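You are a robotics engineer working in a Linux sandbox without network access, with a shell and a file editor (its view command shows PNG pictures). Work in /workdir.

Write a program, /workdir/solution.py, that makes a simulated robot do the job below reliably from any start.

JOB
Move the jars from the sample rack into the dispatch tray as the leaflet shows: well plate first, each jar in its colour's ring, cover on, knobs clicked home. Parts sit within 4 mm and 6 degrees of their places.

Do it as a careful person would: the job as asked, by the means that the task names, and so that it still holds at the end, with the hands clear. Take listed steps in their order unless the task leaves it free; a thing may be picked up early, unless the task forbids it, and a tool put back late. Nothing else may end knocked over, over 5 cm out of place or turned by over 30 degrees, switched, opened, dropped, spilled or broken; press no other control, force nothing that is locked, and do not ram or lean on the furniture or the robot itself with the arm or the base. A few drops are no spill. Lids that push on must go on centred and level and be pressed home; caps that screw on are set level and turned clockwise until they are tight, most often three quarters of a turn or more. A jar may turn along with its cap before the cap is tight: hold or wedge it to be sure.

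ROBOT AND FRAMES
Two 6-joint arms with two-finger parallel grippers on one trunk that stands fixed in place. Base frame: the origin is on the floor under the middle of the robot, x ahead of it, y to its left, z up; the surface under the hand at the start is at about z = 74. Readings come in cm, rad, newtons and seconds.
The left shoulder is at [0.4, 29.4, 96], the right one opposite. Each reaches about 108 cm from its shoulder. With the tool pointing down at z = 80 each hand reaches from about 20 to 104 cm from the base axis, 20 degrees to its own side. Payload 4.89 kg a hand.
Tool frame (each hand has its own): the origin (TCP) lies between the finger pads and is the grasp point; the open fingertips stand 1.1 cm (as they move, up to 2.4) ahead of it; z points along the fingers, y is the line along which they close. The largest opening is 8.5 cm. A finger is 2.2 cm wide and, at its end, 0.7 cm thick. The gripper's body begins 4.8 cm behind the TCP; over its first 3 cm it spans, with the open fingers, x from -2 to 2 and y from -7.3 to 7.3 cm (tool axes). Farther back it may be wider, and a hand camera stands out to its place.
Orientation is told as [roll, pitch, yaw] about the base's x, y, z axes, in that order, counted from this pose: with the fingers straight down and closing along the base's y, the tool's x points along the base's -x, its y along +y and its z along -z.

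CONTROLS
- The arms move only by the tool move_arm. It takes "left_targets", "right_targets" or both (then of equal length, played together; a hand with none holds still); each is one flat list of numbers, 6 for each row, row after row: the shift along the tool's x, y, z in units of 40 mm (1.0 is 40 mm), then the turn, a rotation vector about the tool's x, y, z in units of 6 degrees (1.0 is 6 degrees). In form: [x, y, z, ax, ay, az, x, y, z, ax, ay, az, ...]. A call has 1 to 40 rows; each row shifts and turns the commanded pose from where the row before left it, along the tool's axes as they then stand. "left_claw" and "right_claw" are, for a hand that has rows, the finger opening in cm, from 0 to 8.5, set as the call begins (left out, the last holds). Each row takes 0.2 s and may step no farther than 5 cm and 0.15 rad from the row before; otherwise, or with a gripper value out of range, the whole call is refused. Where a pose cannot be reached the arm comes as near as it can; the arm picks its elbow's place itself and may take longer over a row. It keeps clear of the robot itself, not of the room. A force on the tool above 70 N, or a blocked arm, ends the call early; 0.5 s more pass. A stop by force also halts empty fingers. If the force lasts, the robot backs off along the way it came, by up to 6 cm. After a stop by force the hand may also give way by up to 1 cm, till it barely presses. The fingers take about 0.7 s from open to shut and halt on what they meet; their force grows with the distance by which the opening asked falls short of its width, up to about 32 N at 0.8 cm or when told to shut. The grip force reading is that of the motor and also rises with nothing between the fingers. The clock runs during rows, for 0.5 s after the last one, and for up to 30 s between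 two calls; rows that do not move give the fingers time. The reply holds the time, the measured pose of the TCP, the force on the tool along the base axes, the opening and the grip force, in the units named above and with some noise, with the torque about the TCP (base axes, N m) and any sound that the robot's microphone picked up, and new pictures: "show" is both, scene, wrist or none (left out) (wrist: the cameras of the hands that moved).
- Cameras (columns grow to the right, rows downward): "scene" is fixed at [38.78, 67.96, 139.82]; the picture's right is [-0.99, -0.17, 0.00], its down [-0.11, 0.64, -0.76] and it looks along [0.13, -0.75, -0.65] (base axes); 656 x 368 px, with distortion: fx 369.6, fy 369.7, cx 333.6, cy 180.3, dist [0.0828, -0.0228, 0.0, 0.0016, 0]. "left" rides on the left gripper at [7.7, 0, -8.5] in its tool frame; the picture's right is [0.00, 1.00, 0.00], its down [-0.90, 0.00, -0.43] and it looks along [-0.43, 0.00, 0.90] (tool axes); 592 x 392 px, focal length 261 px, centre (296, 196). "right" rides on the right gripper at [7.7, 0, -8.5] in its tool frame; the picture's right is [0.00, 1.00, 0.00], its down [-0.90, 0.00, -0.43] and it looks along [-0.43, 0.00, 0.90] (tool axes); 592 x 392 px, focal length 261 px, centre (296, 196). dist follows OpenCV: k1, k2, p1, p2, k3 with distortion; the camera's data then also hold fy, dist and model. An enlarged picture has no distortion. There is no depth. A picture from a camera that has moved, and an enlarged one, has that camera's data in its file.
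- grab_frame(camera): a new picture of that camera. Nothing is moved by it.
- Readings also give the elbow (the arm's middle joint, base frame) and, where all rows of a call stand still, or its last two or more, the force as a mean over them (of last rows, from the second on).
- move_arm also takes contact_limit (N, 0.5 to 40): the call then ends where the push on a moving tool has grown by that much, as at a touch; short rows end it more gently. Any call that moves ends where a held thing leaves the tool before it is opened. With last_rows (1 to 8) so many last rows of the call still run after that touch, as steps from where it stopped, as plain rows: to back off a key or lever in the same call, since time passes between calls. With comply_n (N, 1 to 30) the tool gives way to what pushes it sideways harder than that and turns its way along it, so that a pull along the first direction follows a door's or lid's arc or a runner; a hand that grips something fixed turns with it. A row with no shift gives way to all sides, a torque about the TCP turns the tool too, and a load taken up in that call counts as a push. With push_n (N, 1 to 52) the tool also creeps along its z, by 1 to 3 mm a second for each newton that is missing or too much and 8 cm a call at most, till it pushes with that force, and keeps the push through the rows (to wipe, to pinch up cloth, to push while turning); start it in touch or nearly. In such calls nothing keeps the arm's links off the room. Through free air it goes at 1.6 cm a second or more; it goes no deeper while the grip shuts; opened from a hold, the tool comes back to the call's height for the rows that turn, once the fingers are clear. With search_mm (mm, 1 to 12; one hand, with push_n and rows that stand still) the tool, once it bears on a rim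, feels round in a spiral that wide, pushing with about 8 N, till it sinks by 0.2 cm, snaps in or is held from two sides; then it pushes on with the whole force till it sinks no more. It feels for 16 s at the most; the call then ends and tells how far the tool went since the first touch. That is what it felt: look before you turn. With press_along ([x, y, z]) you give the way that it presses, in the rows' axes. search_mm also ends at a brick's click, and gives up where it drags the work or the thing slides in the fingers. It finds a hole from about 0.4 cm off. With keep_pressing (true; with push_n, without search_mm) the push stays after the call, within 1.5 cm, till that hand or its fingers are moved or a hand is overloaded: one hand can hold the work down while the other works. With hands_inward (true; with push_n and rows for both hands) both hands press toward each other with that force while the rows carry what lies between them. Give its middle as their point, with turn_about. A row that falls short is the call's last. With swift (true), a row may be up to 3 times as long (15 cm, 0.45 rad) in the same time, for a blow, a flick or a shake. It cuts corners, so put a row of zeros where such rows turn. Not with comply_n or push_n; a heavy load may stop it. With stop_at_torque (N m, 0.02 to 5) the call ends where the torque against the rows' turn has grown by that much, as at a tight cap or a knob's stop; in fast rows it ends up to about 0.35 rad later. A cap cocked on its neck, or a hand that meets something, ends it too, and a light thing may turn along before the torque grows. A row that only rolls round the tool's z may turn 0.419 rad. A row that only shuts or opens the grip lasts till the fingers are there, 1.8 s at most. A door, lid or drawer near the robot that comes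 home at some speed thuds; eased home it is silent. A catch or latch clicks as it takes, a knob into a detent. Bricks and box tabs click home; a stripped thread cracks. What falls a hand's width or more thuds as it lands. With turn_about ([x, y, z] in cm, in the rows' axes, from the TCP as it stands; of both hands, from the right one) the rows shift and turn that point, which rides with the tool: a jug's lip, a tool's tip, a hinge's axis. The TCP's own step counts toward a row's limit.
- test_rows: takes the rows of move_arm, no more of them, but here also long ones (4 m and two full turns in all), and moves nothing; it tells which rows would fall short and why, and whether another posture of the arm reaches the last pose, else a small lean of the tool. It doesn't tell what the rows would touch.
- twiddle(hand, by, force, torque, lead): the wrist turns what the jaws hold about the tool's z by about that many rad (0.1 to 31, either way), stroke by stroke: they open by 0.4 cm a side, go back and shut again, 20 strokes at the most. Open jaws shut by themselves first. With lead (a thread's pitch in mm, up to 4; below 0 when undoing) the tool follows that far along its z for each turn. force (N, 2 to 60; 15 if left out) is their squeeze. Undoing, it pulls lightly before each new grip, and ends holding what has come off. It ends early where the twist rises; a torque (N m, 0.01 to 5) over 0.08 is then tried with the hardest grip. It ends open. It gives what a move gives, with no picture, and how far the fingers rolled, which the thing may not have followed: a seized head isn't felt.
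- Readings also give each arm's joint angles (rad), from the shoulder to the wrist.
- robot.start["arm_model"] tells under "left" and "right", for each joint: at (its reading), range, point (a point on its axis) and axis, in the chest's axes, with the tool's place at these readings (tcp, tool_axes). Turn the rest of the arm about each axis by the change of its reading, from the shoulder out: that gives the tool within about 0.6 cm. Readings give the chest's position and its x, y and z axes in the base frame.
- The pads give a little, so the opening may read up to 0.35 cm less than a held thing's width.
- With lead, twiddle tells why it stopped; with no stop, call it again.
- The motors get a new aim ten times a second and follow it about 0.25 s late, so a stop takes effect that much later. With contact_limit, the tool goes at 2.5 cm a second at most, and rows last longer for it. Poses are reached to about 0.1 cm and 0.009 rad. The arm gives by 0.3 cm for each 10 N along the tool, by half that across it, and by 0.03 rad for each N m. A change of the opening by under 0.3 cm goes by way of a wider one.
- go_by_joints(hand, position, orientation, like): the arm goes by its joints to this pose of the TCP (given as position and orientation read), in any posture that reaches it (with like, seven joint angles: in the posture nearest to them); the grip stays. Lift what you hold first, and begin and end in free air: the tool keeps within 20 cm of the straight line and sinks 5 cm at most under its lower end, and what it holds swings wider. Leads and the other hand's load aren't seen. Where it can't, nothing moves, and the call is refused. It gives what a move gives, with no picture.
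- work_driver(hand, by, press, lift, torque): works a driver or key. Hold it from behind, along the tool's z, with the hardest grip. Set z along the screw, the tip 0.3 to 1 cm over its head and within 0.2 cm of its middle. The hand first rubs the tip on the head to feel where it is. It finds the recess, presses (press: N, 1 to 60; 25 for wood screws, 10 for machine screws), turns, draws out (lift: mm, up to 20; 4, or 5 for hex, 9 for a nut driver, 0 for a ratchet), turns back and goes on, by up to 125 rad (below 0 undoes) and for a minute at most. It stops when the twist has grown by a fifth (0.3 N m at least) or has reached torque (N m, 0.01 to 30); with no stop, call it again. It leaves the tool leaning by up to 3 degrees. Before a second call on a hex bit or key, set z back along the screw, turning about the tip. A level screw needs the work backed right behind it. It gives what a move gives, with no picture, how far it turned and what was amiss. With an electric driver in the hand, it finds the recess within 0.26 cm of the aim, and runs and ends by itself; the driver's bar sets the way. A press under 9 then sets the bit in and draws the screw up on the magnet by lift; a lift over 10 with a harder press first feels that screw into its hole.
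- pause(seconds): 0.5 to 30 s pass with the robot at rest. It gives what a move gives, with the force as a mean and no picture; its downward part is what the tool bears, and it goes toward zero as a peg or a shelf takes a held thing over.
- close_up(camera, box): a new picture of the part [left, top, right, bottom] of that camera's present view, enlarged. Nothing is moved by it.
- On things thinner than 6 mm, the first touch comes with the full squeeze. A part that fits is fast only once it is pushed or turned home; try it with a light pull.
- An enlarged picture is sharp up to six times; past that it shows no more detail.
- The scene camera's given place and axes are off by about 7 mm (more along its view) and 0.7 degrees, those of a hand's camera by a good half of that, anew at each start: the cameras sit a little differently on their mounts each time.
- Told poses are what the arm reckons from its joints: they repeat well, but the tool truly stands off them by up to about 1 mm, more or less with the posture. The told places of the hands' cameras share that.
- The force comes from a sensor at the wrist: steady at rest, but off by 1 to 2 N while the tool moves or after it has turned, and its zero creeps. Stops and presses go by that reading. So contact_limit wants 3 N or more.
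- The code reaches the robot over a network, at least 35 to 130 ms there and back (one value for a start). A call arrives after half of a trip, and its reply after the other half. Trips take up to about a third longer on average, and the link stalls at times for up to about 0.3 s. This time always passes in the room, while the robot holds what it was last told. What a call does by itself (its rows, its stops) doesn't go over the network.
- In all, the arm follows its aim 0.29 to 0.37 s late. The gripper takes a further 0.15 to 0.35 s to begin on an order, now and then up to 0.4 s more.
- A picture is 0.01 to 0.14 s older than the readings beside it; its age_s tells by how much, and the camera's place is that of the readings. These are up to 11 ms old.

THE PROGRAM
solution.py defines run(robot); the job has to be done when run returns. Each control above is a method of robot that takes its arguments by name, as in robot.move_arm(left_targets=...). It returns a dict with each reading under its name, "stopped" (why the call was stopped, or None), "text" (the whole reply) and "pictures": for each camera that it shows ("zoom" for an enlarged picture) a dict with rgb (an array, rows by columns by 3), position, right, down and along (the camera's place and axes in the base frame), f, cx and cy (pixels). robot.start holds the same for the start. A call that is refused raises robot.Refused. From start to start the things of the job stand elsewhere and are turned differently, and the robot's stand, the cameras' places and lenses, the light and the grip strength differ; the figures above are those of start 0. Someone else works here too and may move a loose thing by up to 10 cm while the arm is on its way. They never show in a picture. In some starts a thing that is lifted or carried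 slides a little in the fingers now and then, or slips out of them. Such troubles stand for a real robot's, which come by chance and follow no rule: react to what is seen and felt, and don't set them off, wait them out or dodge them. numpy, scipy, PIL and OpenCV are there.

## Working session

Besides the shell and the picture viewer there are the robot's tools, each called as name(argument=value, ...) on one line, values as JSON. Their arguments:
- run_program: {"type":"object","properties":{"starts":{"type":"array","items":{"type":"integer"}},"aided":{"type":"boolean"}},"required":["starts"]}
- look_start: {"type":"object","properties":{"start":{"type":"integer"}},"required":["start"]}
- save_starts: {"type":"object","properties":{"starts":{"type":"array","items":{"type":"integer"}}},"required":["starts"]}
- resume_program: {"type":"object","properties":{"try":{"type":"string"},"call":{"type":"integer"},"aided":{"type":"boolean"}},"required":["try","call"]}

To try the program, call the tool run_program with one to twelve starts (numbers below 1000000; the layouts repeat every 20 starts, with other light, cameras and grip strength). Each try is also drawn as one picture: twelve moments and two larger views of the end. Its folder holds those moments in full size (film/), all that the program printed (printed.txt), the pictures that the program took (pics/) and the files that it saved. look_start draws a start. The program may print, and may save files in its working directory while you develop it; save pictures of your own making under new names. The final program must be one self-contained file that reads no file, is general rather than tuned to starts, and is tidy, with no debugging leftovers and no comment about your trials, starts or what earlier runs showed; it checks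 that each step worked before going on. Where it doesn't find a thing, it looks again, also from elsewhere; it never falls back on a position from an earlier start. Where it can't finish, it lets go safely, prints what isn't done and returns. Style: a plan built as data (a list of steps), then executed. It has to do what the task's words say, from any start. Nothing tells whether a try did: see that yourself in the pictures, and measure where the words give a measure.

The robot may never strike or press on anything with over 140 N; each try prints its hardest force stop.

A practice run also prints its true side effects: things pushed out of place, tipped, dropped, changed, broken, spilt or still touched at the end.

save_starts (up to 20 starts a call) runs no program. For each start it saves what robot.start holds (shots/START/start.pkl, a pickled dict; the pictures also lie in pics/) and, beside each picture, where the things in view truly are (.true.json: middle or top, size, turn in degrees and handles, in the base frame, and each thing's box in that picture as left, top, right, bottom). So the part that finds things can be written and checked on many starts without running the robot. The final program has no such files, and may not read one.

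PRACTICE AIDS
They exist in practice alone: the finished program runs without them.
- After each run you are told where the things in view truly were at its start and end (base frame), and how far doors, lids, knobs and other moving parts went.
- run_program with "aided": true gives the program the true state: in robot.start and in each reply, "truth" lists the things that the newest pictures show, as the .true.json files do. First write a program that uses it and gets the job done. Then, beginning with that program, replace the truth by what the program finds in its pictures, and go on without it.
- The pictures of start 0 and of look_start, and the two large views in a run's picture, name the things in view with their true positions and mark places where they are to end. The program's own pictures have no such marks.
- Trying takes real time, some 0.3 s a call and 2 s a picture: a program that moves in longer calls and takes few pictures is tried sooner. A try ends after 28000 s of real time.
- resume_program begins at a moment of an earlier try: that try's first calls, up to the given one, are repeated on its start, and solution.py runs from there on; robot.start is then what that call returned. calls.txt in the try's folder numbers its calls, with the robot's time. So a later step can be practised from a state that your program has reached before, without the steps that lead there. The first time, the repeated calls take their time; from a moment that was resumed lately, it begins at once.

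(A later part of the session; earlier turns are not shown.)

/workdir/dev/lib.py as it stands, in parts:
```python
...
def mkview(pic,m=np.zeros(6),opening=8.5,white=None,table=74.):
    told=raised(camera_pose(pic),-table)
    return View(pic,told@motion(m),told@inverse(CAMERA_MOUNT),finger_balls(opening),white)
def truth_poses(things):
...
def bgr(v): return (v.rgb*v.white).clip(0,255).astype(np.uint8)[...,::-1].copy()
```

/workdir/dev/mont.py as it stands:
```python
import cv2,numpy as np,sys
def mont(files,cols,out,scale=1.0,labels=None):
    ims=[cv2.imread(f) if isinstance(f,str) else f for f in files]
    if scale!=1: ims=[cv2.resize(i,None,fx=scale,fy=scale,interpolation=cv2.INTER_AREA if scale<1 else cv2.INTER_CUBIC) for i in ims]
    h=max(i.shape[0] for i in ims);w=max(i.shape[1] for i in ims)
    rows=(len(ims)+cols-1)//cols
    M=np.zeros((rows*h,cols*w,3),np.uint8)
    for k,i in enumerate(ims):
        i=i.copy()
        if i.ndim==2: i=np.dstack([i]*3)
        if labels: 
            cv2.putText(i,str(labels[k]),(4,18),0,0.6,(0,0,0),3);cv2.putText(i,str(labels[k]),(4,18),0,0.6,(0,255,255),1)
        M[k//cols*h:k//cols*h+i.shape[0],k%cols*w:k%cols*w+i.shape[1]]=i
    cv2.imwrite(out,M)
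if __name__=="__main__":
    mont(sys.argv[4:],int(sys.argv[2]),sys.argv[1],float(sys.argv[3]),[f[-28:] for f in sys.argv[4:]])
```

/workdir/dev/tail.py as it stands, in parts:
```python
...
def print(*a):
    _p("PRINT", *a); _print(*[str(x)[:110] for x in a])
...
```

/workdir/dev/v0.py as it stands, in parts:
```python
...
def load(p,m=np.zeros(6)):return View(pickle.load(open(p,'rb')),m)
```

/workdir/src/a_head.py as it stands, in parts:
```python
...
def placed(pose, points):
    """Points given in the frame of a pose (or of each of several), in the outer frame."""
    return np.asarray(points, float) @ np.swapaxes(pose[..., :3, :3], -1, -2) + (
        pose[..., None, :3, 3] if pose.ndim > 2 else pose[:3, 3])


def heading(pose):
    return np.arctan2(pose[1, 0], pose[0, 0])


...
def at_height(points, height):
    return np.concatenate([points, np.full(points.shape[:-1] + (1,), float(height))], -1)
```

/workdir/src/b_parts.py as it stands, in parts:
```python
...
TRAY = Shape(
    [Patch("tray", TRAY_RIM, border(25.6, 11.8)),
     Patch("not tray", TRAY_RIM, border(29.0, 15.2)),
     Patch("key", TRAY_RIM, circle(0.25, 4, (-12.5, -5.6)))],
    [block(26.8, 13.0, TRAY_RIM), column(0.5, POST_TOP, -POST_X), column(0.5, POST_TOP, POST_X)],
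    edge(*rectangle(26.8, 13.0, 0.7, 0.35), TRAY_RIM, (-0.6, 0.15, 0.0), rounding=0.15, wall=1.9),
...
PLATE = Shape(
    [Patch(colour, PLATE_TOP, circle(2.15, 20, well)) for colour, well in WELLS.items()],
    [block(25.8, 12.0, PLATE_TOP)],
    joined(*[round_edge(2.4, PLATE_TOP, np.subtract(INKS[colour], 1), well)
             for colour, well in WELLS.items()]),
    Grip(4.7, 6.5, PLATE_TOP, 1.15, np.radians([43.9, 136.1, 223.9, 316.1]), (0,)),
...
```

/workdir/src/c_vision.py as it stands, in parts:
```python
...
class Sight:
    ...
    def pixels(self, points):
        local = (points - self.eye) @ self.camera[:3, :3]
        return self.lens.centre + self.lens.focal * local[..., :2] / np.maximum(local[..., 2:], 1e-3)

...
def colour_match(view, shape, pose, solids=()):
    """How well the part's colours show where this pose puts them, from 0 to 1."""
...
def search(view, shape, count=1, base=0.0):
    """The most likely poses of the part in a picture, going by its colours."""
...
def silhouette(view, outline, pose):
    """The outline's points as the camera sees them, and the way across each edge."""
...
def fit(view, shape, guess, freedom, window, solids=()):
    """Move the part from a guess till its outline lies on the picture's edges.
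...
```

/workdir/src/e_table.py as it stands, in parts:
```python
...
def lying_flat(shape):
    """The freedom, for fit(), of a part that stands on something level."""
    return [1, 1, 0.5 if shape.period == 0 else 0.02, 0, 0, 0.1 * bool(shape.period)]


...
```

```bash
cd /workdir && cat src/d_hand.py src/e_table.py
```

```text
# ---------------------------------------------------------------- the hands

FINGERS_DOWN = np.diag([-1.0, 1.0, -1.0, 1.0])
CAMERA_MOUNT = frame((7.7, 0, -8.5), pitch=-0.4447) @ frame(yaw=np.pi / 2)
FULL_OPENING = 8.5


def fingertip(opening):
    """How far the fingertips stand ahead of the TCP; they swing forward as they close."""
    return np.sqrt(5.75 ** 2 - (opening / 2 - 0.57) ** 2) - 3.3


def finger_balls(opening):
    """Balls (x, y, z, radius) that make up the fingers and their links, in the tool's frame."""
    pad, tip, spread = opening / 2, fingertip(opening), opening / FULL_OPENING
    knuckle = np.array([5.2 + spread, -6.4 - 2.3 * spread])
    joint = np.array([pad + 2.2, tip - 5.2])
    rows = [(pad + 0.38, tip - back, 0.38, (-0.76, 0, 0.76)) for back in (0.38, 1.0, 1.6)]
    rows += [(pad + 0.7, tip - back, 0.7, (-0.5, 0.5)) for back in (2.4, 3.2)]
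    rows += [(pad + 1.0, tip - 4.5, 1.0, (-1, 1)), (pad / 2 + 1.0, tip / 2 - 6.1, 0.9, (-1.1, 1.1))]
    rows += [(*(joint + share * (knuckle - joint)), 1.1, (-0.7, 0.7)) for share in (0, 0.33, 0.67, 1)]
    return np.array([(x, side * y, z, radius)
                     for y, z, radius, across in rows for x in across for side in (-1, 1)])


# Palm, wrist, camera and its bracket, each with some room to spare.
BODY_BALLS = np.array([(0, 0, -10.2, 4.1), (0, 0, -13, 4.3), (0, 0, -16, 4.6), (0, 0, -20, 4.8),
                       (0, 0, -25, 5.2), (8.4, 0, -9.9, 3.8), (5.5, 0, -12.5, 3.0)])


class Posture(NamedTuple):
    bearing: np.ndarray  # of the arm from its shoulder
    spin: np.ndarray     # of the last joint
    slack: np.ndarray    # left in the joint that is nearest its limit, roughly in cm
    balls: np.ndarray    # the wrist's and the forearm's


class Hand:
    """One arm with its gripper and camera."""

    UPPER_ARM, FOREARM, WRIST, TOOL, SIDESTEP = 42.5, 39.2, 10.0, 24.2, 13.3

    def __init__(self, robot, side):
        self.robot, self.side = robot, side
        self.sign = 1 if side == "left" else -1
        self.table = 74.0
        self.shoulder = np.add(robot.start["arm_model"][side]["point"][0],
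                               robot.start["chest position"]) - self.table * UP
        self.rest = frame((36, 56 * self.sign, 34)) @ FINGERS_DOWN
        self.lens = Lens.of(robot.start["pictures"][side])
        self.mount_error = np.eye(4)
        self.calibrated = False
        self.white = None
        self.held = None  # the thing in the fingers
        self.hold = None  # its pose in the tool's frame
        self.read(robot.start)
        self.aim = self.pose

    def read(self, reply):
        roll, pitch, yaw = reply[f"{self.side}_orientation"]
        position = reply[f"{self.side}_position"] - self.table * UP
        self.pose = frame(position, yaw, pitch, roll) @ FINGERS_DOWN
        self.width = reply[f"{self.side}_gripper_width"]

    def posture(self, poses):
        """How the arm stands at each of these tool poses."""
        ahead = poses[:, :3, 2]
        wrist = poses[:, :3, 3] - self.TOOL * ahead - self.shoulder
        bearing = np.arctan2(wrist[:, 1], wrist[:, 0]) + self.sign * np.arcsin(
            self.SIDESTEP / np.maximum(length(wrist[:, :2]), self.SIDESTEP))
        outward = at_height(np.c_[np.cos(bearing), np.sin(bearing)], 0)
        sideways = np.cross(UP, outward)
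        link = unit(np.cross(ahead, sideways))
        spin = np.arctan2(-(poses[:, :3, 1] * link).sum(1), -(poses[:, :3, 0] * link).sum(1))
        knee = wrist - self.WRIST * link
        end = knee + self.sign * self.SIDESTEP * sideways
        span = length(end)
        bend = (self.UPPER_ARM ** 2 + span ** 2 - self.FOREARM ** 2) / (2 * self.UPPER_ARM * span)
        rise = (np.arcsin(end[:, 2] / span) + np.arccos(np.clip(bend, -1, 1)))[:, None]
        elbow = self.UPPER_ARM * (np.cos(rise) * outward + np.sin(rise) * UP)
        slack = np.min([80.3 - span, (end * outward).sum(1) - 16, 20 * (2.93 - np.abs(spin)),
                        20 * (0.85 - np.abs((ahead * sideways).sum(1)))], axis=0)
        centres = np.stack([knee, end, *(end + share * (elbow - end) for share in (0.2, 0.4))], 1)
        return Posture(bearing, spin, slack, at_height(centres + self.shoulder, 6.5))

    def balls(self, poses, opening, with_load=False):
        """Balls that make up the hand, its arm and, if asked, its load at each pose."""
        local = [finger_balls(opening), BODY_BALLS]
        if with_load and self.held:
            local += [at_height(placed(self.hold, solid.points()), 0)
                      for solid in self.held.shape.solids]
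        local = np.concatenate(local)
        radii = np.broadcast_to(local[:, 3:], (len(poses), len(local), 1))
        return np.concatenate([np.concatenate([placed(poses, local[:, :3]), radii], 2),
                               self.posture(poses).balls], 1)

    def line(self, start, end, stride, eased=False):
        """Poses on the straight way to end, turning the way round that the last joint allows."""
        ends = np.stack([start, end])
        posture = self.posture(ends)
        angles = Rotation.from_matrix((ends @ FINGERS_DOWN)[:, :3, :3]).as_euler("xyz")
        shift, turn = end[:3, 3] - start[:3, 3], angles[1] - angles[0]
        swing = np.diff(posture.bearing + posture.spin)[0]
        turn[2] = swing + wrapped(turn[2] - swing)
        count = int(max(length(shift), 33 * length(turn)) * (1.5 if eased else 1) / stride) + 1
        shares = np.arange(1, count + 1)[:, None] / count
        if eased:
            shares = shares ** 2 * (3 - 2 * shares)
        poses = np.tile(np.eye(4), (count, 1, 1))
        poses[:, :3, :3] = Rotation.from_euler("xyz", angles[0] + shares * turn).as_matrix()
        poses[:, :3, 3] = start[:3, 3] + shares * shift
        return poses @ FINGERS_DOWN

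    def send(self, poses, **options):
        """One call of move_arm through these poses."""
        steps = np.array([step_between(*pair) for pair in zip([self.aim, *poses], poses)])
        rows = np.c_[steps[:, :3] / 4, np.degrees(steps[:, 3:]) / 6]
        reply = self.robot.move_arm(**{f"{self.side}_targets": rows.ravel().tolist()}, **options)
        self.read(reply)
        self.aim = self.pose if reply["stopped"] or "push_n" in options else poses[-1]
        return reply

    def move(self, *goals, stride=4.7):
        """Go through free air by these poses."""
        stride = min(stride, 3.6) if self.held else stride
        poses = [pose for start, end in zip([self.aim, *goals], goals)
                 for pose in self.line(start, end, stride, eased=True)] + [goals[-1]]
        for first in range(0, len(poses), 40):
            stopped = self.send(poses[first:first + 40])["stopped"]
            self.check_hold()
            if stopped:
                raise Trouble(f"the {self.side} arm was stopped: {stopped}")
        miss = step_between(self.aim, self.pose)
        self.aim = self.aim @ motion(miss * (0.3 if length(miss[:3]) < 0.15 else 1))
        if length(miss[:3]) > 1 or length(miss[3:]) > 0.06:
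            raise Trouble(f"the {self.side} arm fell short of its goal")

    def feel_to(self, goal, force=5):
        """Go slowly toward a pose and stop at a touch; gives how far short of it that was."""
        self.send([*self.line(self.aim, goal, 0.45), goal][:40], contact_limit=force)
        self.check_hold()
        return self.pose[2, 3] - goal[2, 3]

    def set_opening(self, opening):
        if abs(opening - self.width) > 0.15:
            self.send([self.aim] * 2, **{f"{self.side}_claw": float(opening)})

    def check_hold(self):
        if self.held and self.width < self.held.shape.grip.width - 0.8:
            thing, self.held = self.held, None
            thing.pose, thing.lost = self.pose @ self.hold, True
            raise Trouble(f"the {thing.name} has left the fingers")

    def sight(self, tool):
        return Sight(self.lens, tool @ CAMERA_MOUNT @ self.mount_error, tool, finger_balls(self.width))

    def develop(self, picture, fingers, white=None):
        told = raised(camera_pose(picture), -self.table)
        return View(picture, told @ self.mount_error, told @ inverse(CAMERA_MOUNT), fingers, white)

    def look(self):
        picture = self.robot.grab_frame(camera=self.side)["pictures"][self.side]
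        view = self.develop(picture, finger_balls(self.width))
        self.white = view.white
        return view

    def zoom(self, points, margin):
        """An enlarged view of these points and a margin, in cm, round them."""
        sight, size = self.sight(self.pose), self.lens.size
        where = np.clip(sight.pixels(points), 0, size)
        share = ((np.ptp(where, axis=0) + 2 * margin / sight.pixel_size(points)) / size).max()
        half = np.clip(share, 1 / 5, 1) * size / 2
        middle = np.clip((where.min(0) + where.max(0)) / 2, half, size - half)
        box = [int(round(value)) for value in (*(middle - half), *(middle + half))]
        picture = self.robot.close_up(camera=self.side, box=box)["pictures"]["zoom"]
        return self.develop(picture, sight.fingers, self.white)


# ---------------------------------------------------------------- what stands on the table

@dataclass(eq=False)
class Thing:
    name: str
    shape: Shape
    pose: np.ndarray = None  # where it was last seen
    lost: bool = True        # it is not known to be there still
    packed: bool = False     # it is in its place in the tray, and moves with the tray

    def solids(self, pose=None):
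        pose = self.pose if pose is None else pose
        return [solid._replace(pose=pose @ solid.pose) for solid in self.shape.solids]

    def landmarks(self, pose=None):
        points = self.shape.outline.points
        return placed(self.pose if pose is None else pose, points[::len(points) // 40])


class Sighting(NamedTuple):
    pose: np.ndarray
    merit: float


def lying_flat(shape):
    """The freedom, for fit(), of a part that stands on something level."""
    return [1, 1, 0.5 if shape.period == 0 else 0.02, 0, 0, 0.1 * bool(shape.period)]


class Table:
    """The things on the table, as the cameras last showed them."""

    def __init__(self):
        self.tray = Thing("dispatch tray", TRAY)
        self.plate = Thing("well plate", PLATE)
        self.cover = Thing("cover", COVER)
        self.rack = Thing("sample rack", RACK)
        self.leaflet = Thing("leaflet", LEAFLET)
        self.jars = {colour: Thing(f"{colour} jar", jar_shape(colour)) for colour in WELLS}
        self.knobs = [Thing("knob", KNOB), Thing("knob", KNOB)]
        self.small = [*self.jars.values(), *self.knobs]
        self.things = [self.leaflet, self.tray, self.plate, self.cover, self.rack, *self.small]
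        self.cloth = np.zeros((0, 3))  # points that fill any heap of cloth

    def solids(self, without=()):
        return [solid for thing in self.things if not thing.lost and thing not in without
                for solid in thing.solids()]

    def screens(self, hand, thing, tool):
        """The solids that can hide a thing from a hand's camera."""
        tall = [self.leaflet, *self.jars.values()]
        solids = [solid for other in tall if not other.lost and other not in (thing, hand.held)
                  for solid in other.solids()]
        if hand.held not in (None, thing, self.cover):
            solids += hand.held.solids(tool @ hand.hold)
        return solids

    def room(self, balls, without):
        """For each pose's balls, their distance from each obstacle; cloth gives a little."""
        centres, radii = balls[..., :3], balls[..., 3]
        gaps = [solid.distance(centres) for solid in self.solids(without)]
        gaps.append(cKDTree(self.cloth).query(centres, distance_upper_bound=12)[0] + 0.7)
        return np.stack([(gap - radii).min(1) for gap in gaps], 1)

    def put(self, thing, pose):
        if thing is self.tray:
            for part in self.things:
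                if part.packed:
                    part.pose = pose @ inverse(thing.pose) @ part.pose
        thing.pose, thing.lost = pose, False

    def sightings(self, view, thing, screens=()):
        """Where a picture shows things of this one's shape, and how surely."""
        shape, found = thing.shape, []
        for pose in search(view, shape, 4 if thing in self.small else 2):
            support = 0.95
            if shape.outline:
                pose, support = fit(view, shape, pose, lying_flat(shape), 0.5, screens)[:2]
            points = np.concatenate([at_height(patch.points, patch.height) for patch in shape.patches])
            shown = view.shows(placed(pose, points), screens).mean()
            certainty = support * colour_match(view, shape, pose, screens)
            if certainty > 0.72 and shown > 0.6:
                slant = length(view.eye[:2] - pose[:2, 3]) / view.eye[2]
                found.append(Sighting(pose, certainty + 0.3 * shown - 0.15 * slant))
        return found

    def take_stock(self, views, things, screens=()):
        """Find these things in the pictures; gives those that were found."""
        found = []
        for thing in things:
            hiding = [] if self.leaflet.lost or thing is self.leaflet else self.leaflet.solids()
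            sightings = [sighting for view in views
                         for sighting in self.sightings(view, thing, [*screens, *hiding])]
            if thing in self.knobs:
                taken = [other for other in (*self.knobs, self.jars["red"])
                         if not other.lost and (other in found or other not in things)]
                sightings = [sighting for sighting in sightings if all(
                    length((sighting.pose - other.pose)[:2, 3]) > 2 for other in taken)]
            if sightings:
                self.put(thing, max(sightings, key=lambda sighting: sighting.merit).pose)
                found.append(thing)
        return found

    def carve_cloth(self, views, afresh=False):
        """Keep those points as cloth that no picture shows to be anything else."""
        points = lattice((15, 110), (-65, 65), (0.5, 14), pitch=1.1) if afresh else self.cloth
        votes = np.zeros(len(points))
        for view in views:
            cloth = cv2.morphologyEx(view.likeness("cloth"), cv2.MORPH_CLOSE, np.ones((7, 7)))
            where = np.rint(view.pixels(points)).astype(int)
            inside = ((where >= 0) & (where < view.lens.size)).all(1)
            columns, rows = np.clip(where, 0, view.lens.size - 1).T
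            seen = inside & (cv2.erode(view.unobstructed, np.ones((15, 15)))[rows, columns] > 0.5)
            kept = ~seen | (cloth[rows, columns] > 0.4)
            points, votes = points[kept], (votes + seen)[kept]
        self.cloth = points[votes >= afresh]
```

```bash
cd /workdir && cat src/f_job.py src/g_plan.py; cat dev/tail.py dev/lib.py dev/build.sh
```

```text
# ---------------------------------------------------------------- getting about and looking

SURVEY_HEIGHT = 34.0
SURVEY_PLACES = {"left": [(40, 28), (62, 30), (76, 20), (58, 2), (36, 0)],
                 "right": [(38, -16), (60, -14), (81, -15)]}


def crowding(room):
    """A cost that grows as obstacles come near."""
    return np.exp(-np.clip(room, -3, 20) / 0.7).sum(1)


class Worker:
    """Both hands at the table: moving among the things, and finding them."""

    def __init__(self, robot):
        self.table = Table()
        self.left, self.right = self.hands = Hand(robot, "left"), Hand(robot, "right")

    def other(self, hand):
        return self.right if hand is self.left else self.left

    def effort(self, hand, poses):
        """A cost for going to each pose and standing there; infinite if it is out of reach."""
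        now, then = hand.posture(hand.aim[None]), hand.posture(poses)
        cost = (0.1 * np.abs(then.spin - now.spin) + 0.04 * np.abs(then.spin)
                + 0.3 * length(poses[:, :3, 2] - hand.aim[:3, 2]) + 0.5 * ramp(then.slack, 3, 0)
                + 1.5 * length(poses[:, :2, 2]))
        return np.where(then.slack > 0, cost, np.inf)

    def route(self, hand, goal):
        """Up, across and down to the goal, as low as clears everything on the way."""
        def room(start, end):
            poses = np.concatenate([start[None], hand.line(start, end, 1.5)])
            balls = hand.balls(poses, hand.width, with_load=True)
            gaps = np.minimum(self.table.room(balls, [hand.held]).min(1),
                              (balls[..., 2] - balls[..., 3]).min(1))
            return np.where(hand.posture(poses).slack > -0.6, gaps, -np.inf)

        def ways_up(pose):
            inward = at_height(unit(hand.shoulder[:2] - pose[:2, 3]), 0)
            yield 0, [pose]
            for rise, back in ((3, 0), (7, 0), (12, 0), (20, 0), (30, 0), (7, 15), (14, 25)):
                way = [raised(pose, rise)] + [frame(back * inward + 6 * UP) @ raised(pose, rise)] * (back > 0)
                gaps = np.concatenate([room(*leg) for leg in zip([pose, *way], way)])
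                if gaps.min() > min(gaps[0] - 0.3, 0.2) or gaps[0] < 0.2 < gaps[-1]:
                    yield rise + 2 * back, way

        best, most = None, 0.3
        for (_, out), (_, back) in sorted(product(ways_up(hand.aim), ways_up(goal)),
                                          key=lambda pair: pair[0][0] + pair[1][0]):
            gap = room(out[-1], back[-1]).min()
            if gap > most:
                best, most = [*out, *back[::-1], goal], gap
            if gap > 1.5:
                break
        if best is None:
            raise Trouble(f"the {hand.side} hand has no clear way")
        return best

    def park(self, hand):
        if length(step_between(hand.aim, hand.rest)) > 1:
            hand.move(*self.route(hand, hand.rest))

    def travel(self, hand, goal):
        self.park(self.other(hand))
        hand.move(*self.route(hand, goal))

    def viewpoints(self, hand, thing, heights):
        """Clear poses that aim the camera at a thing, easiest first, and how much each shows."""
        landmarks = thing.landmarks()
        aims = hand.lens.rays(hand.lens.size * [(0.5, 0.36), (0.5, 0.2), (0.3, 0.28), (0.7, 0.28)])
        poses, costs = [], []
        for turn, tilt, aim, height in product(range(12), (0, -0.35, 0.3), range(4), heights):
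            yaw = heading(hand.aim @ FINGERS_DOWN) + turn * np.pi / 6
            tool = frame(yaw=yaw, pitch=tilt) @ FINGERS_DOWN
            camera = tool @ CAMERA_MOUNT
            ray = camera[:3, :3] @ aims[aim]
            tool[:3, 3] = landmarks.mean(0) + ray * height / ray[2] - camera[:3, 3]
            poses.append(tool)
            costs.append(0.03 * aim + 0.01 * height)
        poses = np.array(poses)
        costs = costs + self.effort(hand, poses)
        for index in np.argsort(costs)[:np.isfinite(costs).sum()]:
            balls = hand.balls(poses[index, None], hand.width, with_load=True)
            if self.table.room(balls, [hand.held]).min() > 3 and balls[..., 2].min() > 8:
                screens = self.table.screens(hand, thing, poses[index])
                yield poses[index], hand.sight(poses[index]).shows(landmarks, screens).mean()

    def look_at(self, hand, thing, heights=(24, 32)):
        best, most = None, 0.3
        for pose, shown in self.viewpoints(hand, thing, heights):
            if shown > most + 0.03:
                best, most = pose, shown
            if most > 0.85:
                break
        if best is None:
            raise Trouble(f"the {hand.side} hand cannot get a view of the {thing.name}")
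        self.travel(hand, best)
        return hand.look()

    def overview(self, hand, turn=0.0):
        """Pictures of a hand's side of the table, from above everything on it."""
        views = []
        for place in SURVEY_PLACES[hand.side]:
            self.travel(hand, frame((*place, SURVEY_HEIGHT), turn) @ FINGERS_DOWN)
            views.append(hand.look())
        return views

    def survey(self, hands, wanted):
        """Look over the table, from other sides too, till the wanted things are found."""
        for turn in (0.0, 1.2, -1.2):
            views = [view for hand in hands for view in self.overview(hand, turn)]
            loose = [thing for thing in self.table.things
                     if not thing.packed and thing not in (self.left.held, self.right.held)]
            found = self.table.take_stock(views, loose)
            self.table.carve_cloth(views, afresh=True)
            wanted = [thing for thing in wanted if thing not in found]
            if not wanted:
                return views
        raise Trouble("not found: " + ", ".join(thing.name for thing in wanted))

    def find(self, hand, thing):
        """Look for a thing round its last place, and failing that all over the table."""
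        thing.lost = True
        if thing.pose is not None:
            thing.pose = frame(at_height(thing.pose[:2, 3], 0), heading(thing.pose))
            view = self.look_at(hand, thing, (30,) if thing in self.table.small else (40, 32))
            if self.table.take_stock([view], [thing], self.table.screens(hand, thing, view.tool)):
                return
        helpers = [self.other(hand)] * (self.other(hand).calibrated and not hand.held)
        self.survey([hand, *helpers], [thing])

    def measure(self, hand, view, thing, freedom=None, guess=None):
        """A thing's exact pose if the picture shows it about where expected, else None."""
        shape, screens = thing.shape, self.table.screens(hand, thing, view.tool)
        freedom = lying_flat(shape) if freedom is None else freedom
        result = fit(view, shape, thing.pose if guess is None else guess, freedom, 0.6, screens)
        if result.support < 0.6 or result.doubt((0, 0, 0)) > 0.1:
            return None
        if colour_match(view, shape, result.pose, screens) < 0.7:
            return None
        return result.pose

    def calibrate(self, hand):
        """Learn how the camera sits on its mount, and the table's height, from the plate's rings."""
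        plate = self.table.plate
        choice = np.array([pose for pose, shown in self.viewpoints(hand, plate, (22, 30))
                           if shown > 0.8])
        if len(choice) < 6:
            raise Trouble(f"the {hand.side} hand cannot get views of the well plate")
        traits = np.c_[choice[:, :3, 3] / 10, choice[:, :3, 0], 2 * choice[:, :3, 2]]
        chosen = [0]
        while len(chosen) < 6:
            chosen.append(length(traits[:, None] - traits[chosen]).min(1).argmax())
        rings, shots = at_height(np.array([*WELLS.values()]), PLATE_TOP), []
        for pose in choice[chosen][np.argsort(hand.posture(choice[chosen]).spin)]:
            self.travel(hand, pose)
            view = hand.look()
            for guess in search(view, PLATE, base=plate.pose[2, 3]):
                result = fit(view, PLATE, guess, [1, 1, 1, 0.05, 0.05, 0.1], 0.35)
                if result.support > 0.75 and result.shown > 0.5:
                    shots.append((view, view.pixels(placed(result.pose, rings))))
                    plate.pose = frame(at_height(result.pose[:2, 3], plate.pose[2, 3]),
                                       heading(result.pose))

        def misfit(unknown):
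            points = placed(plate.pose @ frame(unknown[6:9], unknown[9]), rings)
            errors = [0.03 * unknown[:9] / [1, 1, 1, 0.02, 0.02, 0.02, 9, 9, 1]]
            for view, pixels in shots:
                sight = Sight(view.lens, view.tool @ CAMERA_MOUNT @ motion(unknown), None, None)
                errors.append(((sight.pixels(points) - pixels) * sight.pixel_size(points)).ravel())
            return np.concatenate(errors)

        solution = least_squares(misfit, np.zeros(10), x_scale="jac")
        if len(shots) < 5 or solution.fun.std() > 0.06:
            raise Trouble(f"the {hand.side} camera's views of the well plate disagree")
        hand.mount_error, hand.calibrated = motion(solution.x), True
        hand.table += solution.x[8]
        hand.aim, hand.pose = raised(hand.aim, -solution.x[8]), raised(hand.pose, -solution.x[8])
        plate.pose = plate.pose @ frame((*solution.x[6:8], 0), solution.x[9])


# ---------------------------------------------------------------- taking and placing

class Job(Worker):
    """The steps of the packing."""

    def best_of(self, hand, poses, opening, without):
        """The roomiest and easiest of these poses to come down to, and its cost."""
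        costs = self.effort(hand, poses)
        costs[hand.posture(raised(poses, 9)).slack < 0] = np.inf
        usable = np.isfinite(costs)
        if not usable.any():
            return poses[0], np.inf
        room = np.min([self.table.room(hand.balls(raised(poses[usable], rise), opening), without)
                       for rise in (0, 4)], axis=0)
        costs[usable] += np.where(room.min(1) > 0.05, 2 * crowding(room), np.inf)
        return poses[costs.argmin()], costs.min()

    def grasp_for(self, hand, thing):
        grip = thing.shape.grip
        pads = FINGERS_DOWN @ frame((0, 0, grip.depth - fingertip(grip.width)))
        poses = []
        for tilt in grip.tilts:
            corner = grip.depth * np.cos(tilt) + 1.1 * abs(np.sin(tilt))
            point = (0, 0, max(grip.height, corner + 0.25))
            poses += [thing.pose @ frame(point, yaw, tilt) @ pads for yaw in grip.yaws]
        return self.best_of(hand, np.array(poses), grip.opening, [thing])

    def delivery_for(self, hand, thing, hold, seat):
        yaws = np.arange(0, 2 * np.pi - 0.01, thing.shape.period or np.radians(5))
        poses = np.array([seat @ frame(yaw=yaw) @ inverse(hold) for yaw in yaws])
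        beneath = [self.table.tray] * (thing not in self.table.jars.values())
        return self.best_of(hand, poses, thing.shape.grip.opening, [thing, *beneath])

    def pick(self, hand, thing):
        grip = thing.shape.grip
        for _ in range(5):
            grasp, cost = self.grasp_for(hand, thing)
            if cost == np.inf:
                raise Trouble(f"the {hand.side} hand cannot get at the {thing.name}")
            hover = raised(grasp, max(grip.depth + 3, 9.5 - grasp[2, 3]))
            hand.set_opening(grip.opening)
            self.travel(hand, hover)
            view = hand.look()
            pose = self.measure(hand, view, thing)
            if pose is None:
                self.find(hand, thing)
                continue
            if thing in self.table.small:
                close = hand.zoom(thing.landmarks(pose), 0.8)
                pose = fit(close, thing.shape, pose, lying_flat(thing.shape), 0.2).pose
            self.table.put(thing, pose)
            self.table.carve_cloth([view])
            planned, (grasp, cost) = grasp, self.grasp_for(hand, thing)
            if cost < np.inf and length(step_between(planned, grasp)[3:]) < 0.3:
                break
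        else:
            raise Trouble(f"the {thing.name} could not be approached")
        hand.move(raised(grasp, hover[2, 3] - grasp[2, 3]), raised(grasp, grip.depth + 1), stride=2)
        if hand.feel_to(grasp) > 0.4:
            raise Trouble(f"the fingers met something above the {thing.name}")
        hand.set_opening(grip.width - 1.2)
        if not -0.6 < hand.width - grip.width < 0.3:
            raise Trouble(f"the fingers did not close on the {thing.name}")
        hand.held, hand.hold, thing.packed = thing, inverse(hand.pose) @ thing.pose, False
        hand.hold[1, 3] = 0
        hand.move(raised(hand.aim, 2.5), stride=1)
        self.check_grip(hand)

    def check_grip(self, hand):
        """See how the held thing sits in the fingers; gives how far it has slid."""
        thing, guess = hand.held, hand.pose @ hand.hold
        view = hand.zoom(thing.landmarks(guess), 1.0) if thing in self.table.small else hand.look()
        tilt = 0.02 if thing in self.table.knobs else 0.1
        result = fit(view, thing.shape, guess, [1, 1, 1, tilt, tilt, 0.1 * bool(thing.shape.period)], 0.6)
        if result.support < 0.6:
            raise Trouble(f"the {thing.name} is not seen in the fingers")
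        before, hand.hold = hand.hold, inverse(view.tool) @ result.pose
        return length(step_between(before, hand.hold)[:3])

    def locate_tray(self, hand, from_here):
        """Measure the tray's pose anew; tells whether that worked without going elsewhere."""
        tray, plate = self.table.tray, self.table.plate
        view = hand.look() if from_here else self.look_at(hand, tray)
        pose = self.measure(hand, view, tray)
        if pose is None:
            self.find(hand, tray)
            return False
        self.table.put(tray, pose)
        if plate.packed and not self.table.cover.packed:
            pose = self.measure(hand, view, plate, [0.1, 0.1, 0, 0, 0, 0.005])
            plate.pose = plate.pose if pose is None else pose
        return view

    def line_up(self, hand, seat):
        """Bring the held thing over its seat; gives the tool's pose with it seated."""
        thing, blind = hand.held, hand.held is self.table.plate
        for _ in range(5):
            goal, cost = self.delivery_for(hand, thing, hand.hold, seat())
            if cost == np.inf:
                raise Trouble(f"the {hand.side} hand cannot bring the {thing.name} to its place")
            rise = POST_TOP + 2 - seat()[2, 3]
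            if not blind:
                self.travel(hand, raised(goal, rise))
            if not self.locate_tray(hand, not blind):
                continue
            if blind:
                self.travel(hand, raised(self.delivery_for(hand, thing, hand.hold, seat())[0], rise))
            self.check_grip(hand)
            planned, (goal, cost) = goal, self.delivery_for(hand, thing, hand.hold, seat())
            change = step_between(planned, goal)
            if cost < np.inf and length(change[:3]) < 1 and length(change[3:]) < 0.2:
                hand.move(raised(goal, rise))
                return goal
        raise Trouble(f"the {thing.name} could not be lined up")

    def let_go(self, hand):
        thing = hand.held
        self.table.put(thing, hand.pose @ hand.hold)
        hand.held = None
        hand.set_opening(thing.shape.grip.opening)
        hand.move(raised(hand.aim, 5), stride=1.5)

    def fetch(self, thing, seat):
        """Take a thing in a hand that can bring it to its seat."""
        offers = []
        for hand in self.hands:
            if hand.calibrated:
                grasp, cost = self.grasp_for(hand, thing)
                cost += self.delivery_for(hand, thing, inverse(grasp) @ thing.pose, seat)[1]
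                offers.append((cost, hand))
        cost, hand = min(offers, key=lambda offer: offer[0])
        self.pick(hand, thing)
        return hand

    def insert(self, thing, seat, free):
        hand = self.fetch(thing, seat())
        goal = self.line_up(hand, seat)
        hand.move(raised(goal, free), stride=1.5)
        short = hand.feel_to(raised(goal, -0.4), 6) - 0.4
        print("short", thing.name, short)
        self.check_grip(hand)
        print("seated", step_between(seat(), hand.pose @ hand.hold))
        if thing in self.table.knobs:
            print(hand.send([hand.aim] * 3, push_n=25)["text"])
            self.check_grip(hand)
            print("seated", step_between(seat(), hand.pose @ hand.hold))
        self.let_go(hand)
        thing.packed = True
        view = self.locate_tray(hand, thing in self.table.small)
        pose = self.measure(hand, view, thing, [1, 1, 1, 0.02, 0.02, 0.1 * bool(thing.shape.period)])
        print("after", None if pose is None else step_between(seat(), pose))

    def get_ready(self):
        for hand in self.hands:
            hand.move(raised(hand.aim, max(SURVEY_HEIGHT - hand.aim[2, 3], 0)))
        table = self.table
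        views = self.survey([self.left], [table.tray, table.plate])
        self.calibrate(self.left)
        views = [self.left.develop(view.picture, view.fingers) for view in views]
        table.take_stock(views, [thing for thing in table.things if thing is not table.plate])

    def seat_plate(self):
        self.insert(self.table.plate, lambda: raised(self.table.tray.pose, TRAY_FLOOR), 7.5)

    def find_jars(self):
        self.calibrate(self.right)
        self.survey([self.right, self.left], self.table.small)

    def seat_jar(self, colour):
        self.insert(self.table.jars[colour], lambda: frame((*placed(self.table.plate.pose, (*WELLS[colour], 0))[:2], TRAY_FLOOR)), 5.5)

    def seat_cover(self):
        self.insert(self.table.cover, lambda: raised(self.table.tray.pose, POST_SHOULDER), 2)

    def press_knob(self, end):
        knob = next(knob for knob in self.table.knobs if not knob.packed)
        self.insert(knob, lambda: self.table.tray.pose @ frame((end * POST_X, 0, POST_SHOULDER + COVER_SHEET)), 1.6)


# ---------------------------------------------------------------- the plan

class Step(NamedTuple):
    title: str
    action: Callable
    arguments: tuple = ()


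PLAN = [
    Step("find the tray and the well plate", Job.get_ready),
    Step("set the well plate into the tray", Job.seat_plate),
    Step("find the jars and the knobs", Job.find_jars),
    *[Step(f"set the {colour} jar into its ring", Job.seat_jar, (colour,)) for colour in WELLS],
    Step("put the cover on", Job.seat_cover),
    Step("click the first knob home", Job.press_knob, (-1,)),
    Step("click the second knob home", Job.press_knob, (1,)),
]


def run(robot):
    job = Job(robot)
    for step in PLAN:
        print("==", step.title)
        try:
            step.action(job, *step.arguments)
        except Trouble as e:
            print("TROUBLE", e)
            if job.left.held or job.right.held or "find" in step.title or "plate" in step.title:
                return


# ---- debugging tail (development only)
import pickle as _pk, time as _time, traceback as _tb, functools as _ft
np.set_printoptions(precision=3, suppress=True, linewidth=200)
_run = run
_LOG = open("log.txt", "w")
def _p(*a):
    _LOG.write(" ".join(str(x) for x in a) + "\n"); _LOG.flush()
_print = print
def print(*a):
    _p("PRINT", *a); _print(*[str(x)[:110] for x in a])
def _ps(T):
    if T is None: return None
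    if T[2, 2] < -0.2: T = T @ FINGERS_DOWN
    return "[%.2f %.2f %.2f | r%.1f p%.1f y%.1f]" % (*T[:3, 3], *Rotation.from_matrix(T[:3, :3]).as_euler("xyz", degrees=True))
def _fmt(x):
    if isinstance(x, Hand): return x.side
    if isinstance(x, Thing): return x.name
    if isinstance(x, Fit): return "Fit(%s sup %.2f shown %.2f doubt %.3f)" % (_ps(x.pose), x.support, x.shown, x.doubt((0, 0, 0)))
    if isinstance(x, np.ndarray) and x.shape == (4, 4): return _ps(x)
    if isinstance(x, (float, np.floating)): return "%.2f" % x
    if isinstance(x, View): return "view#%s" % x.picture.get("n")
    if isinstance(x, (Shape, Solid, Job, Table)) or callable(x): return ""
    if isinstance(x, (list, tuple)): return "(" + ",".join(s for s in map(_fmt, x) if s) + ")"
    return str(x)[:80]
_depth = [0]
def _trace(cls, name, both=False):
    if not hasattr(cls, name): return
    f = getattr(cls, name)
    def g(*a, **k):
        if both: _p("  " * _depth[0] + ">", name, _fmt(a))
        _depth[0] += 1
        try:
            r = f(*a, **k)
        except Trouble as e:
            _depth[0] -= 1; _p("  " * _depth[0] + "!", name, e); raise
        _depth[0] -= 1
        if not both or r is not None: _p("  " * _depth[0] + "<", name, "" if both else _fmt(a), "->", _fmt(r))
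        if name == "calibrate": _p("   mount", step_between(np.eye(4), a[1].mount_error), "table", a[1].table, _ps(a[0].table.plate.pose))
        if name == "check_grip": _p("   hold", a[1].hold[:3, 3], a[1].hold[:3, 2], "width", a[1].width)
        if name == "take_stock":
            for t in r: _p("      ", t.name, _ps(t.pose), _R.err(t))
        return r
    setattr(cls, name, g)
for _n in "survey find calibrate pick check_grip locate_tray line_up let_go fetch insert look_at set_down relay stand_up recover inspect lower press_home verify seated".split(): _trace(Job, _n, True)
for _n in "measure grasp_for delivery_for bare_spot".split(): _trace(Job, _n)
_trace(Table, "take_stock", True)
_fit = fit
def fit(*a, **k):
    r = _fit(*a, **k)
    if _tb.extract_stack()[-2].name != "sightings": _p("  " * _depth[0] + "  fit", _fmt(a[0]), _fmt(r), "moved", step_between(a[2], r.pose))
    return r
class _Robot:
    def __init__(s, robot):
        s.r = robot; s.start = robot.start; s.Refused = robot.Refused; s.truth = robot.start.get("truth"); s.n = 0; s.pics = []; s.job = None
    def err(s, t):
        if not s.truth: return ""
        key = t.name.split()[0]
        c = [np.r_[x["centre"][:2], x["foot_top_z"][0] - 74] - t.pose[:3, 3] for x in s.truth if key in x["name"] and "foot_top_z" in x]
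        return "truth-est %s" % min(c, key=length) if c else ""
    def __getattr__(s, name):
        def call(**k):
            r = getattr(s.r, name)(**k); s.n += 1
            side = "left" if "left_targets" in k or k.get("camera") == "left" else "right"
            if name == "move_arm":
                extra = [l for l in r["text"].split("\n") if not l.startswith(("left_", "right_", "chest", "time_s", "left joints", "right joints"))]
                _p("  " * _depth[0] + "  #%d t%.1f" % (s.n, r["time_s"]), side, len(k[side + "_targets"]) // 6, {a: b for a, b in k.items() if "targets" not in a} or "", r[side + "_position"], r[side + "_orientation"], "F", r[side + "_force"], "w", r[side + "_gripper_width"], r[side + "_gripper_force"], "STOP " + r["stopped"] if r["stopped"] else "", extra or "")
            if r.get("truth"):
                old = s.truth; s.truth = r["truth"]
                for x in s.truth:
                    if not any(x["name"] == y["name"] and length(np.subtract(x["centre"], y["centre"])) < 0.05 and x.get("tilt") == y.get("tilt") for y in old):
                        rel = ""
                        if name == "move_arm":
                            T = frame(r[side + "_position"], *r[side + "_orientation"][::-1]) @ FINGERS_DOWN
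                            rel = placed(inverse(T), x["centre"]).round(2)
                        _p("  " * _depth[0] + "      TRUE", x["name"], x["centre"], "yaw", x.get("yaw"), "tilt", x.get("tilt"), "in tool", rel)
            for p in r["pictures"].values():
                p["n"] = s.n
                h = getattr(s.job, side)
                s.pics.append(dict({a: b for a, b in p.items() if a != "rgb"}, png=cv2.imencode(".png", p["rgb"], [cv2.IMWRITE_PNG_COMPRESSION, 1])[1], side=side, kind=name, truth=s.truth, width=h.width, held=h.held and h.held.name, hold=h.hold,
                                   things=[(t.name, t.pose, t.lost, t.packed) for t in s.job.table.things], by=[f.name for f in _tb.extract_stack() if f.name != "g"][-7:-1]))
            return r
        return call
_init = Job.__init__
def _init2(s, robot):
    _R.job = s; _init(s, robot)
Job.__init__ = _init2
def run(robot):
    global _R
    _R = _Robot(robot)
    try:
        _run(_R)
    except Exception:
        _p(_tb.format_exc()); _print(_tb.format_exc()[-900:])
    finally:
        _pk.dump(dict(pics=_R.pics, start={k: v for k, v in robot.start.items() if k != "pictures"}, cloth=_R.job.table.cloth, cal={h.side: (h.mount_error, h.table) for h in _R.job.hands}), open("rec.pkl", "wb"))
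        _print("cpu %.0f s, %d pictures" % (_time.process_time(), len(_R.pics)))
import sys,glob,json,pickle,time
sys.path.insert(0,'/workdir/dev')
from mont import mont
import types
S=types.ModuleType('S');sys.modules['S']=S
exec(compile(''.join(open(f).read() for f in sorted(glob.glob('/workdir/src/*.py'))),'sol','exec'),S.__dict__)
from S import *
np.set_printoptions(precision=3,suppress=True,linewidth=160)
def mkview(pic,m=np.zeros(6),opening=8.5,white=None,table=74.):
    told=raised(camera_pose(pic),-table)
    return View(pic,told@motion(m),told@inverse(CAMERA_MOUNT),finger_balls(opening),white)
def truth_poses(things):
    out={}
    for t in things:
        n=t['name']
        if 'yaw' not in t: continue
        T=frame((*t['centre'][:2],t['foot_top_z'][0]-74),np.radians(t['yaw']))
        k={'dispatch tray':'tray','well plate':'plate','jar cover':'cover','sample rack':'rack','leaflet':'leaflet','press knob':'knob'}.get(n,n.split()[0])
        if k=='leaflet': T=T@frame((0,-9.65,0))
        out.setdefault(k,[]).append(T)
    return out
def bgr(v): return (v.rgb*v.white).clip(0,255).astype(np.uint8)[...,::-1].copy()
cd /workdir; cat src/*.py > solution.py; [ "$1" = final ] || cat dev/tail.py $1 >> solution.py; python3 -m py_compile solution.py; date
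```

```bash
cd /workdir && cat >> dev/lib.py <<'EOF'
def load_rec(path):
    r=pickle.load(open(path+'/rec.pkl','rb'))
    for p in r['pics']: p['rgb']=cv2.imdecode(p['png'],cv2.IMREAD_COLOR)
    return r
def draw_fit(v,shape,pose,img=None,col=(0,0,255),scale=1):
    img=bgr(v) if img is None else img
    if scale!=1 and img.shape[1]==v.lens.size[0]: img=cv2.resize(img,None,fx=scale,fy=scale,interpolation=cv2.INTER_CUBIC)
    pts=silhouette(v,shape.outline,pose)[0] if shape.outline else placed(pose,np.concatenate([at_height(p.points,p.height) for p in shape.patches]))
    for x,y in (v.pixels(pts)+0.5)*scale-0.5:
        if 0<=x<img.shape[1]-1 and 0<=y<img.shape[0]-1: img[int(round(y)),int(round(x))]=col
    return img
EOF
cat > dev/d1.py <<'EOF'
from lib import *
r=load_rec('runs/006_start4')
print(len(r['pics']))
imgs=[]
for p in r['pics'][:15]:
    v=mkview(p)
    T=truth_poses(p['truth'])
    img=bgr(v)
    for name,shape in(('plate',PLATE),('tray',TRAY)):
        for pose in search(v,shape,2):
            f=fit(v,shape,pose,lying_flat(shape),0.5)
            f2=fit(v,shape,pose,[1,1,1,0.02,0.02,0.1],0.5)
            print(p['n'],name,pose[:3,3],round(np.degrees(heading(pose)),1),'sup %.2f %.2f'%(f.support,f2.support),'match %.2f %.2f'%(colour_match(v,shape,f.pose),colour_match(v,shape,f2.pose)),'shown %.2f'%f.shown, T.get(name,[np.eye(4)])[0][:3,3], f2.pose[:3,3])
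            draw_fit(v,shape,f.pose,img)
    imgs.append(img)
mont(imgs[:6],3,'view/d1.png',1)
EOF
python3 dev/d1.py
```

```text
15
5 plate [56.04  45.711  0.   ] 0.4 sup 0.73 0.75 match 0.65 0.72 shown 0.88 [56.2 46.5  0. ] [56.464 46.088 -0.867]
5 tray [52.128 24.023  0.   ] -87.0 sup 0.46 0.94 match 0.86 0.98 shown 1.00 [52.2 24.4  0. ] [52.747 23.953 -1.196]
5 tray [52.208 18.081  0.   ] 92.3 sup 0.38 0.66 match 0.22 0.23 shown 1.00 [52.2 24.4  0. ] [53.262 18.486 -1.663]
7 plate [56.37  45.652  0.   ] 0.8 sup 0.85 0.87 match 0.73 0.87 shown 0.96 [56.2 46.5  0. ] [56.445 45.948 -0.829]
7 tray [52.79  23.842  0.   ] -87.7 sup 0.68 0.98 match 0.88 0.98 shown 0.71 [52.2 24.4  0. ] [52.594 23.775 -1.119]
7 tray [53.031 17.718  0.   ] 93.1 sup 0.33 0.60 match 0.80 0.22 shown 0.80 [52.2 24.4  0. ] [52.897 18.51  -1.334]
9 plate [56.503 45.345  0.   ] 0.8 sup 0.92 0.90 match 0.79 0.93 shown 0.33 [56.2 46.5  0. ] [56.407 45.813 -0.766]
9 plate [56.953 44.045  0.   ] 10.0 sup 0.89 0.88 match 0.79 0.93 shown 0.34 [56.2 46.5  0. ] [56.425 45.701 -0.661]
9 tray [54.063 11.814  0.   ] 95.3 sup 0.15 0.17 match 1.00 1.00 shown 0.22 [52.2 24.4  0. ] [54.525 11.855 -0.08 ]
9 tray [54.076  7.53   0.   ] 95.5 sup 0.37 0.35 match 1.00 1.00 shown 0.21 [52.2 24.4  0. ] [54.168  7.541 -0.017]
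11 plate [56.128 45.071  0.   ] 0.8 sup 0.74 0.73 match 0.71 0.79 shown 0.59 [56.2 46.5  0. ] [56.271 45.845 -0.798]
11 plate [101.125  34.274   0.   ] -3.8 sup 0.22 0.22 match 1.00 1.00 shown 0.10 [56.2 46.5  0. ] [100.799  34.162  -0.425]
11 tray [52.421 23.133  0.   ] -87.0 sup 0.48 0.96 match 0.95 0.98 shown 1.00 [52.2 24.4  0. ] [52.435 24.095 -1.508]
11 tray [52.707 16.539  0.   ] 92.5 sup 0.26 0.50 match 0.83 0.82 shown 1.00 [52.2 24.4  0. ] [52.838 16.493 -1.617]
13 plate [55.766 45.111  0.   ] 1.4 sup 0.71 0.74 match 0.36 0.43 shown 1.00 [56.2 46.5  0. ] [56.194 45.875 -0.793]
13 tray [51.699 23.156  0.   ] -87.7 sup 0.52 0.89 match 0.70 0.97 shown 0.94 [52.2 24.4  0. ] [52.685 24.216 -1.412]
13 tray [50.305 22.589  0.   ] -96.0 sup 0.46 0.87 match 0.90 0.97 shown 0.96 [52.2 24.4  0. ] [52.664 24.202 -1.379]
15 plate [56.389 46.163  0.   ] 0.8 sup 0.81 0.81 match 0.28 0.33 shown 0.96 [56.2 46.5  0. ] [56.735 46.647 -0.829]
15 tray [52.522 24.346  0.   ] -87.4 sup 0.48 0.95 match 0.79 0.98 shown 1.00 [52.2 24.4  0. ] [52.996 24.518 -1.201]
15 tray [52.692 18.129  0.   ] 92.9 sup 0.31 0.62 match 0.85 0.86 shown 0.83 [52.2 24.4  0. ] [53.444 17.54  -1.41 ]
17 plate [56.766 46.092  0.   ] 0.4 sup 0.83 0.83 match 0.46 0.59 shown 1.00 [56.2 46.5  0. ] [56.715 46.518 -0.808]
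17 tray [53.022 23.953  0.   ] -87.3 sup 0.65 0.93 match 0.98 0.98 shown 0.69 [52.2 24.4  0. ] [52.86  24.339 -1.061]
17 tray [52.649 23.881  0.   ] -90.8 sup 0.64 0.93 match 0.98 0.98 shown 0.69 [52.2 24.4  0. ] [52.861 24.338 -1.06 ]
19 plate [57.023 45.774  0.   ] 0.0 sup 0.78 0.77 match 0.31 0.41 shown 0.92 [56.2 46.5  0. ] [56.692 46.399 -0.828]
19 tray [53.618 23.921  0.   ] -85.9 sup 0.57 0.95 match 0.85 0.98 shown 0.83 [52.2 24.4  0. ] [52.497 24.42  -1.431]
19 tray [53.15  23.467  0.   ] -90.8 sup 0.60 0.95 match 0.86 0.98 shown 0.78 [52.2 24.4  0. ] [52.456 24.491 -1.511]
21 tray [53.129 16.591  0.   ] 92.7 sup 0.25 0.52 match 0.82 0.83 shown 0.95 [52.2 24.4  0. ] [53.092 17.136 -1.459]
21 tray [53.258 14.546  0.   ] 93.0 sup 0.26 0.48 match 0.80 0.82 shown 0.99 [52.2 24.4  0. ] [53.217 14.7   -1.461]
23 tray [52.11  23.467  0.   ] -87.9 sup 0.43 0.94 match 0.76 0.98 shown 1.00 [52.2 24.4  0. ] [53.064 25.062 -1.615]
23 tray [52.298 16.862  0.   ] 91.8 sup 0.27 0.50 match 0.81 0.83 shown 1.00 [52.2 24.4  0. ] [53.436 17.443 -1.566]
25 plate [55.404 45.897  0.   ] 0.8 sup 0.85 0.86 match 0.84 0.96 shown 0.88 [56.2 46.5  0. ] [55.859 46.146 -0.912]
25 tray [51.664 24.237  0.   ] -87.0 sup 0.49 0.98 match 0.92 0.99 shown 1.00 [52.2 24.4  0. ] [52.09  23.967 -1.267]
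25 tray [51.784 18.575  0.   ] 92.7 sup 0.41 0.68 match 0.43 0.39 shown 1.00 [52.2 24.4  0. ] [52.474 18.607 -1.577]
27 plate [55.791 45.892  0.   ] 0.6 sup 0.74 0.74 match 0.94 0.99 shown 0.35 [56.2 46.5  0. ] [55.835 46.005 -0.839]
27 plate [56.798 47.949  0.   ] -15.5 sup 0.67 0.68 match 0.31 0.38 shown 0.25 [56.2 46.5  0. ] [56.203 46.946 -0.915]
27 tray [52.228 24.117  0.   ] -86.6 sup 0.83 0.97 match 0.94 0.99 shown 1.00 [52.2 24.4  0. ] [51.993 23.855 -1.024]
27 tray [52.469 18.237  0.   ] 92.5 sup 0.56 0.69 match 0.31 0.39 shown 1.00 [52.2 24.4  0. ] [52.254 18.706 -1.066]
29 tray [53.148 13.     0.   ] 92.1 sup 0.24 0.50 match 0.79 0.77 shown 0.95 [52.2 24.4  0. ] [52.101 13.763 -1.308]
29 tray [52.994 16.714  0.   ] 92.6 sup 0.36 0.56 match 0.78 0.77 shown 0.78 [52.2 24.4  0. ] [52.231 14.05  -1.031]
31 tray [52.249 16.983  0.   ] 92.4 sup 0.22 0.30 match 0.68 0.67 shown 0.49 [52.2 24.4  0. ] [52.249 16.597 -1.051]
31 tray [52.023 15.997  0.   ] 98.2 sup 0.20 0.31 match 0.67 0.63 shown 0.50 [52.2 24.4  0. ] [52.265 16.371 -1.095]
33 tray [51.963  9.281  0.   ] 92.9 sup 0.22 0.39 match 0.74 0.74 shown 0.90 [52.2 24.4  0. ] [52.838  8.596 -1.229]
33 tray [51.488 16.968  0.   ] 91.1 sup 0.28 0.48 match 0.78 0.79 shown 0.66 [52.2 24.4  0. ] [52.429 16.519 -1.351]
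```

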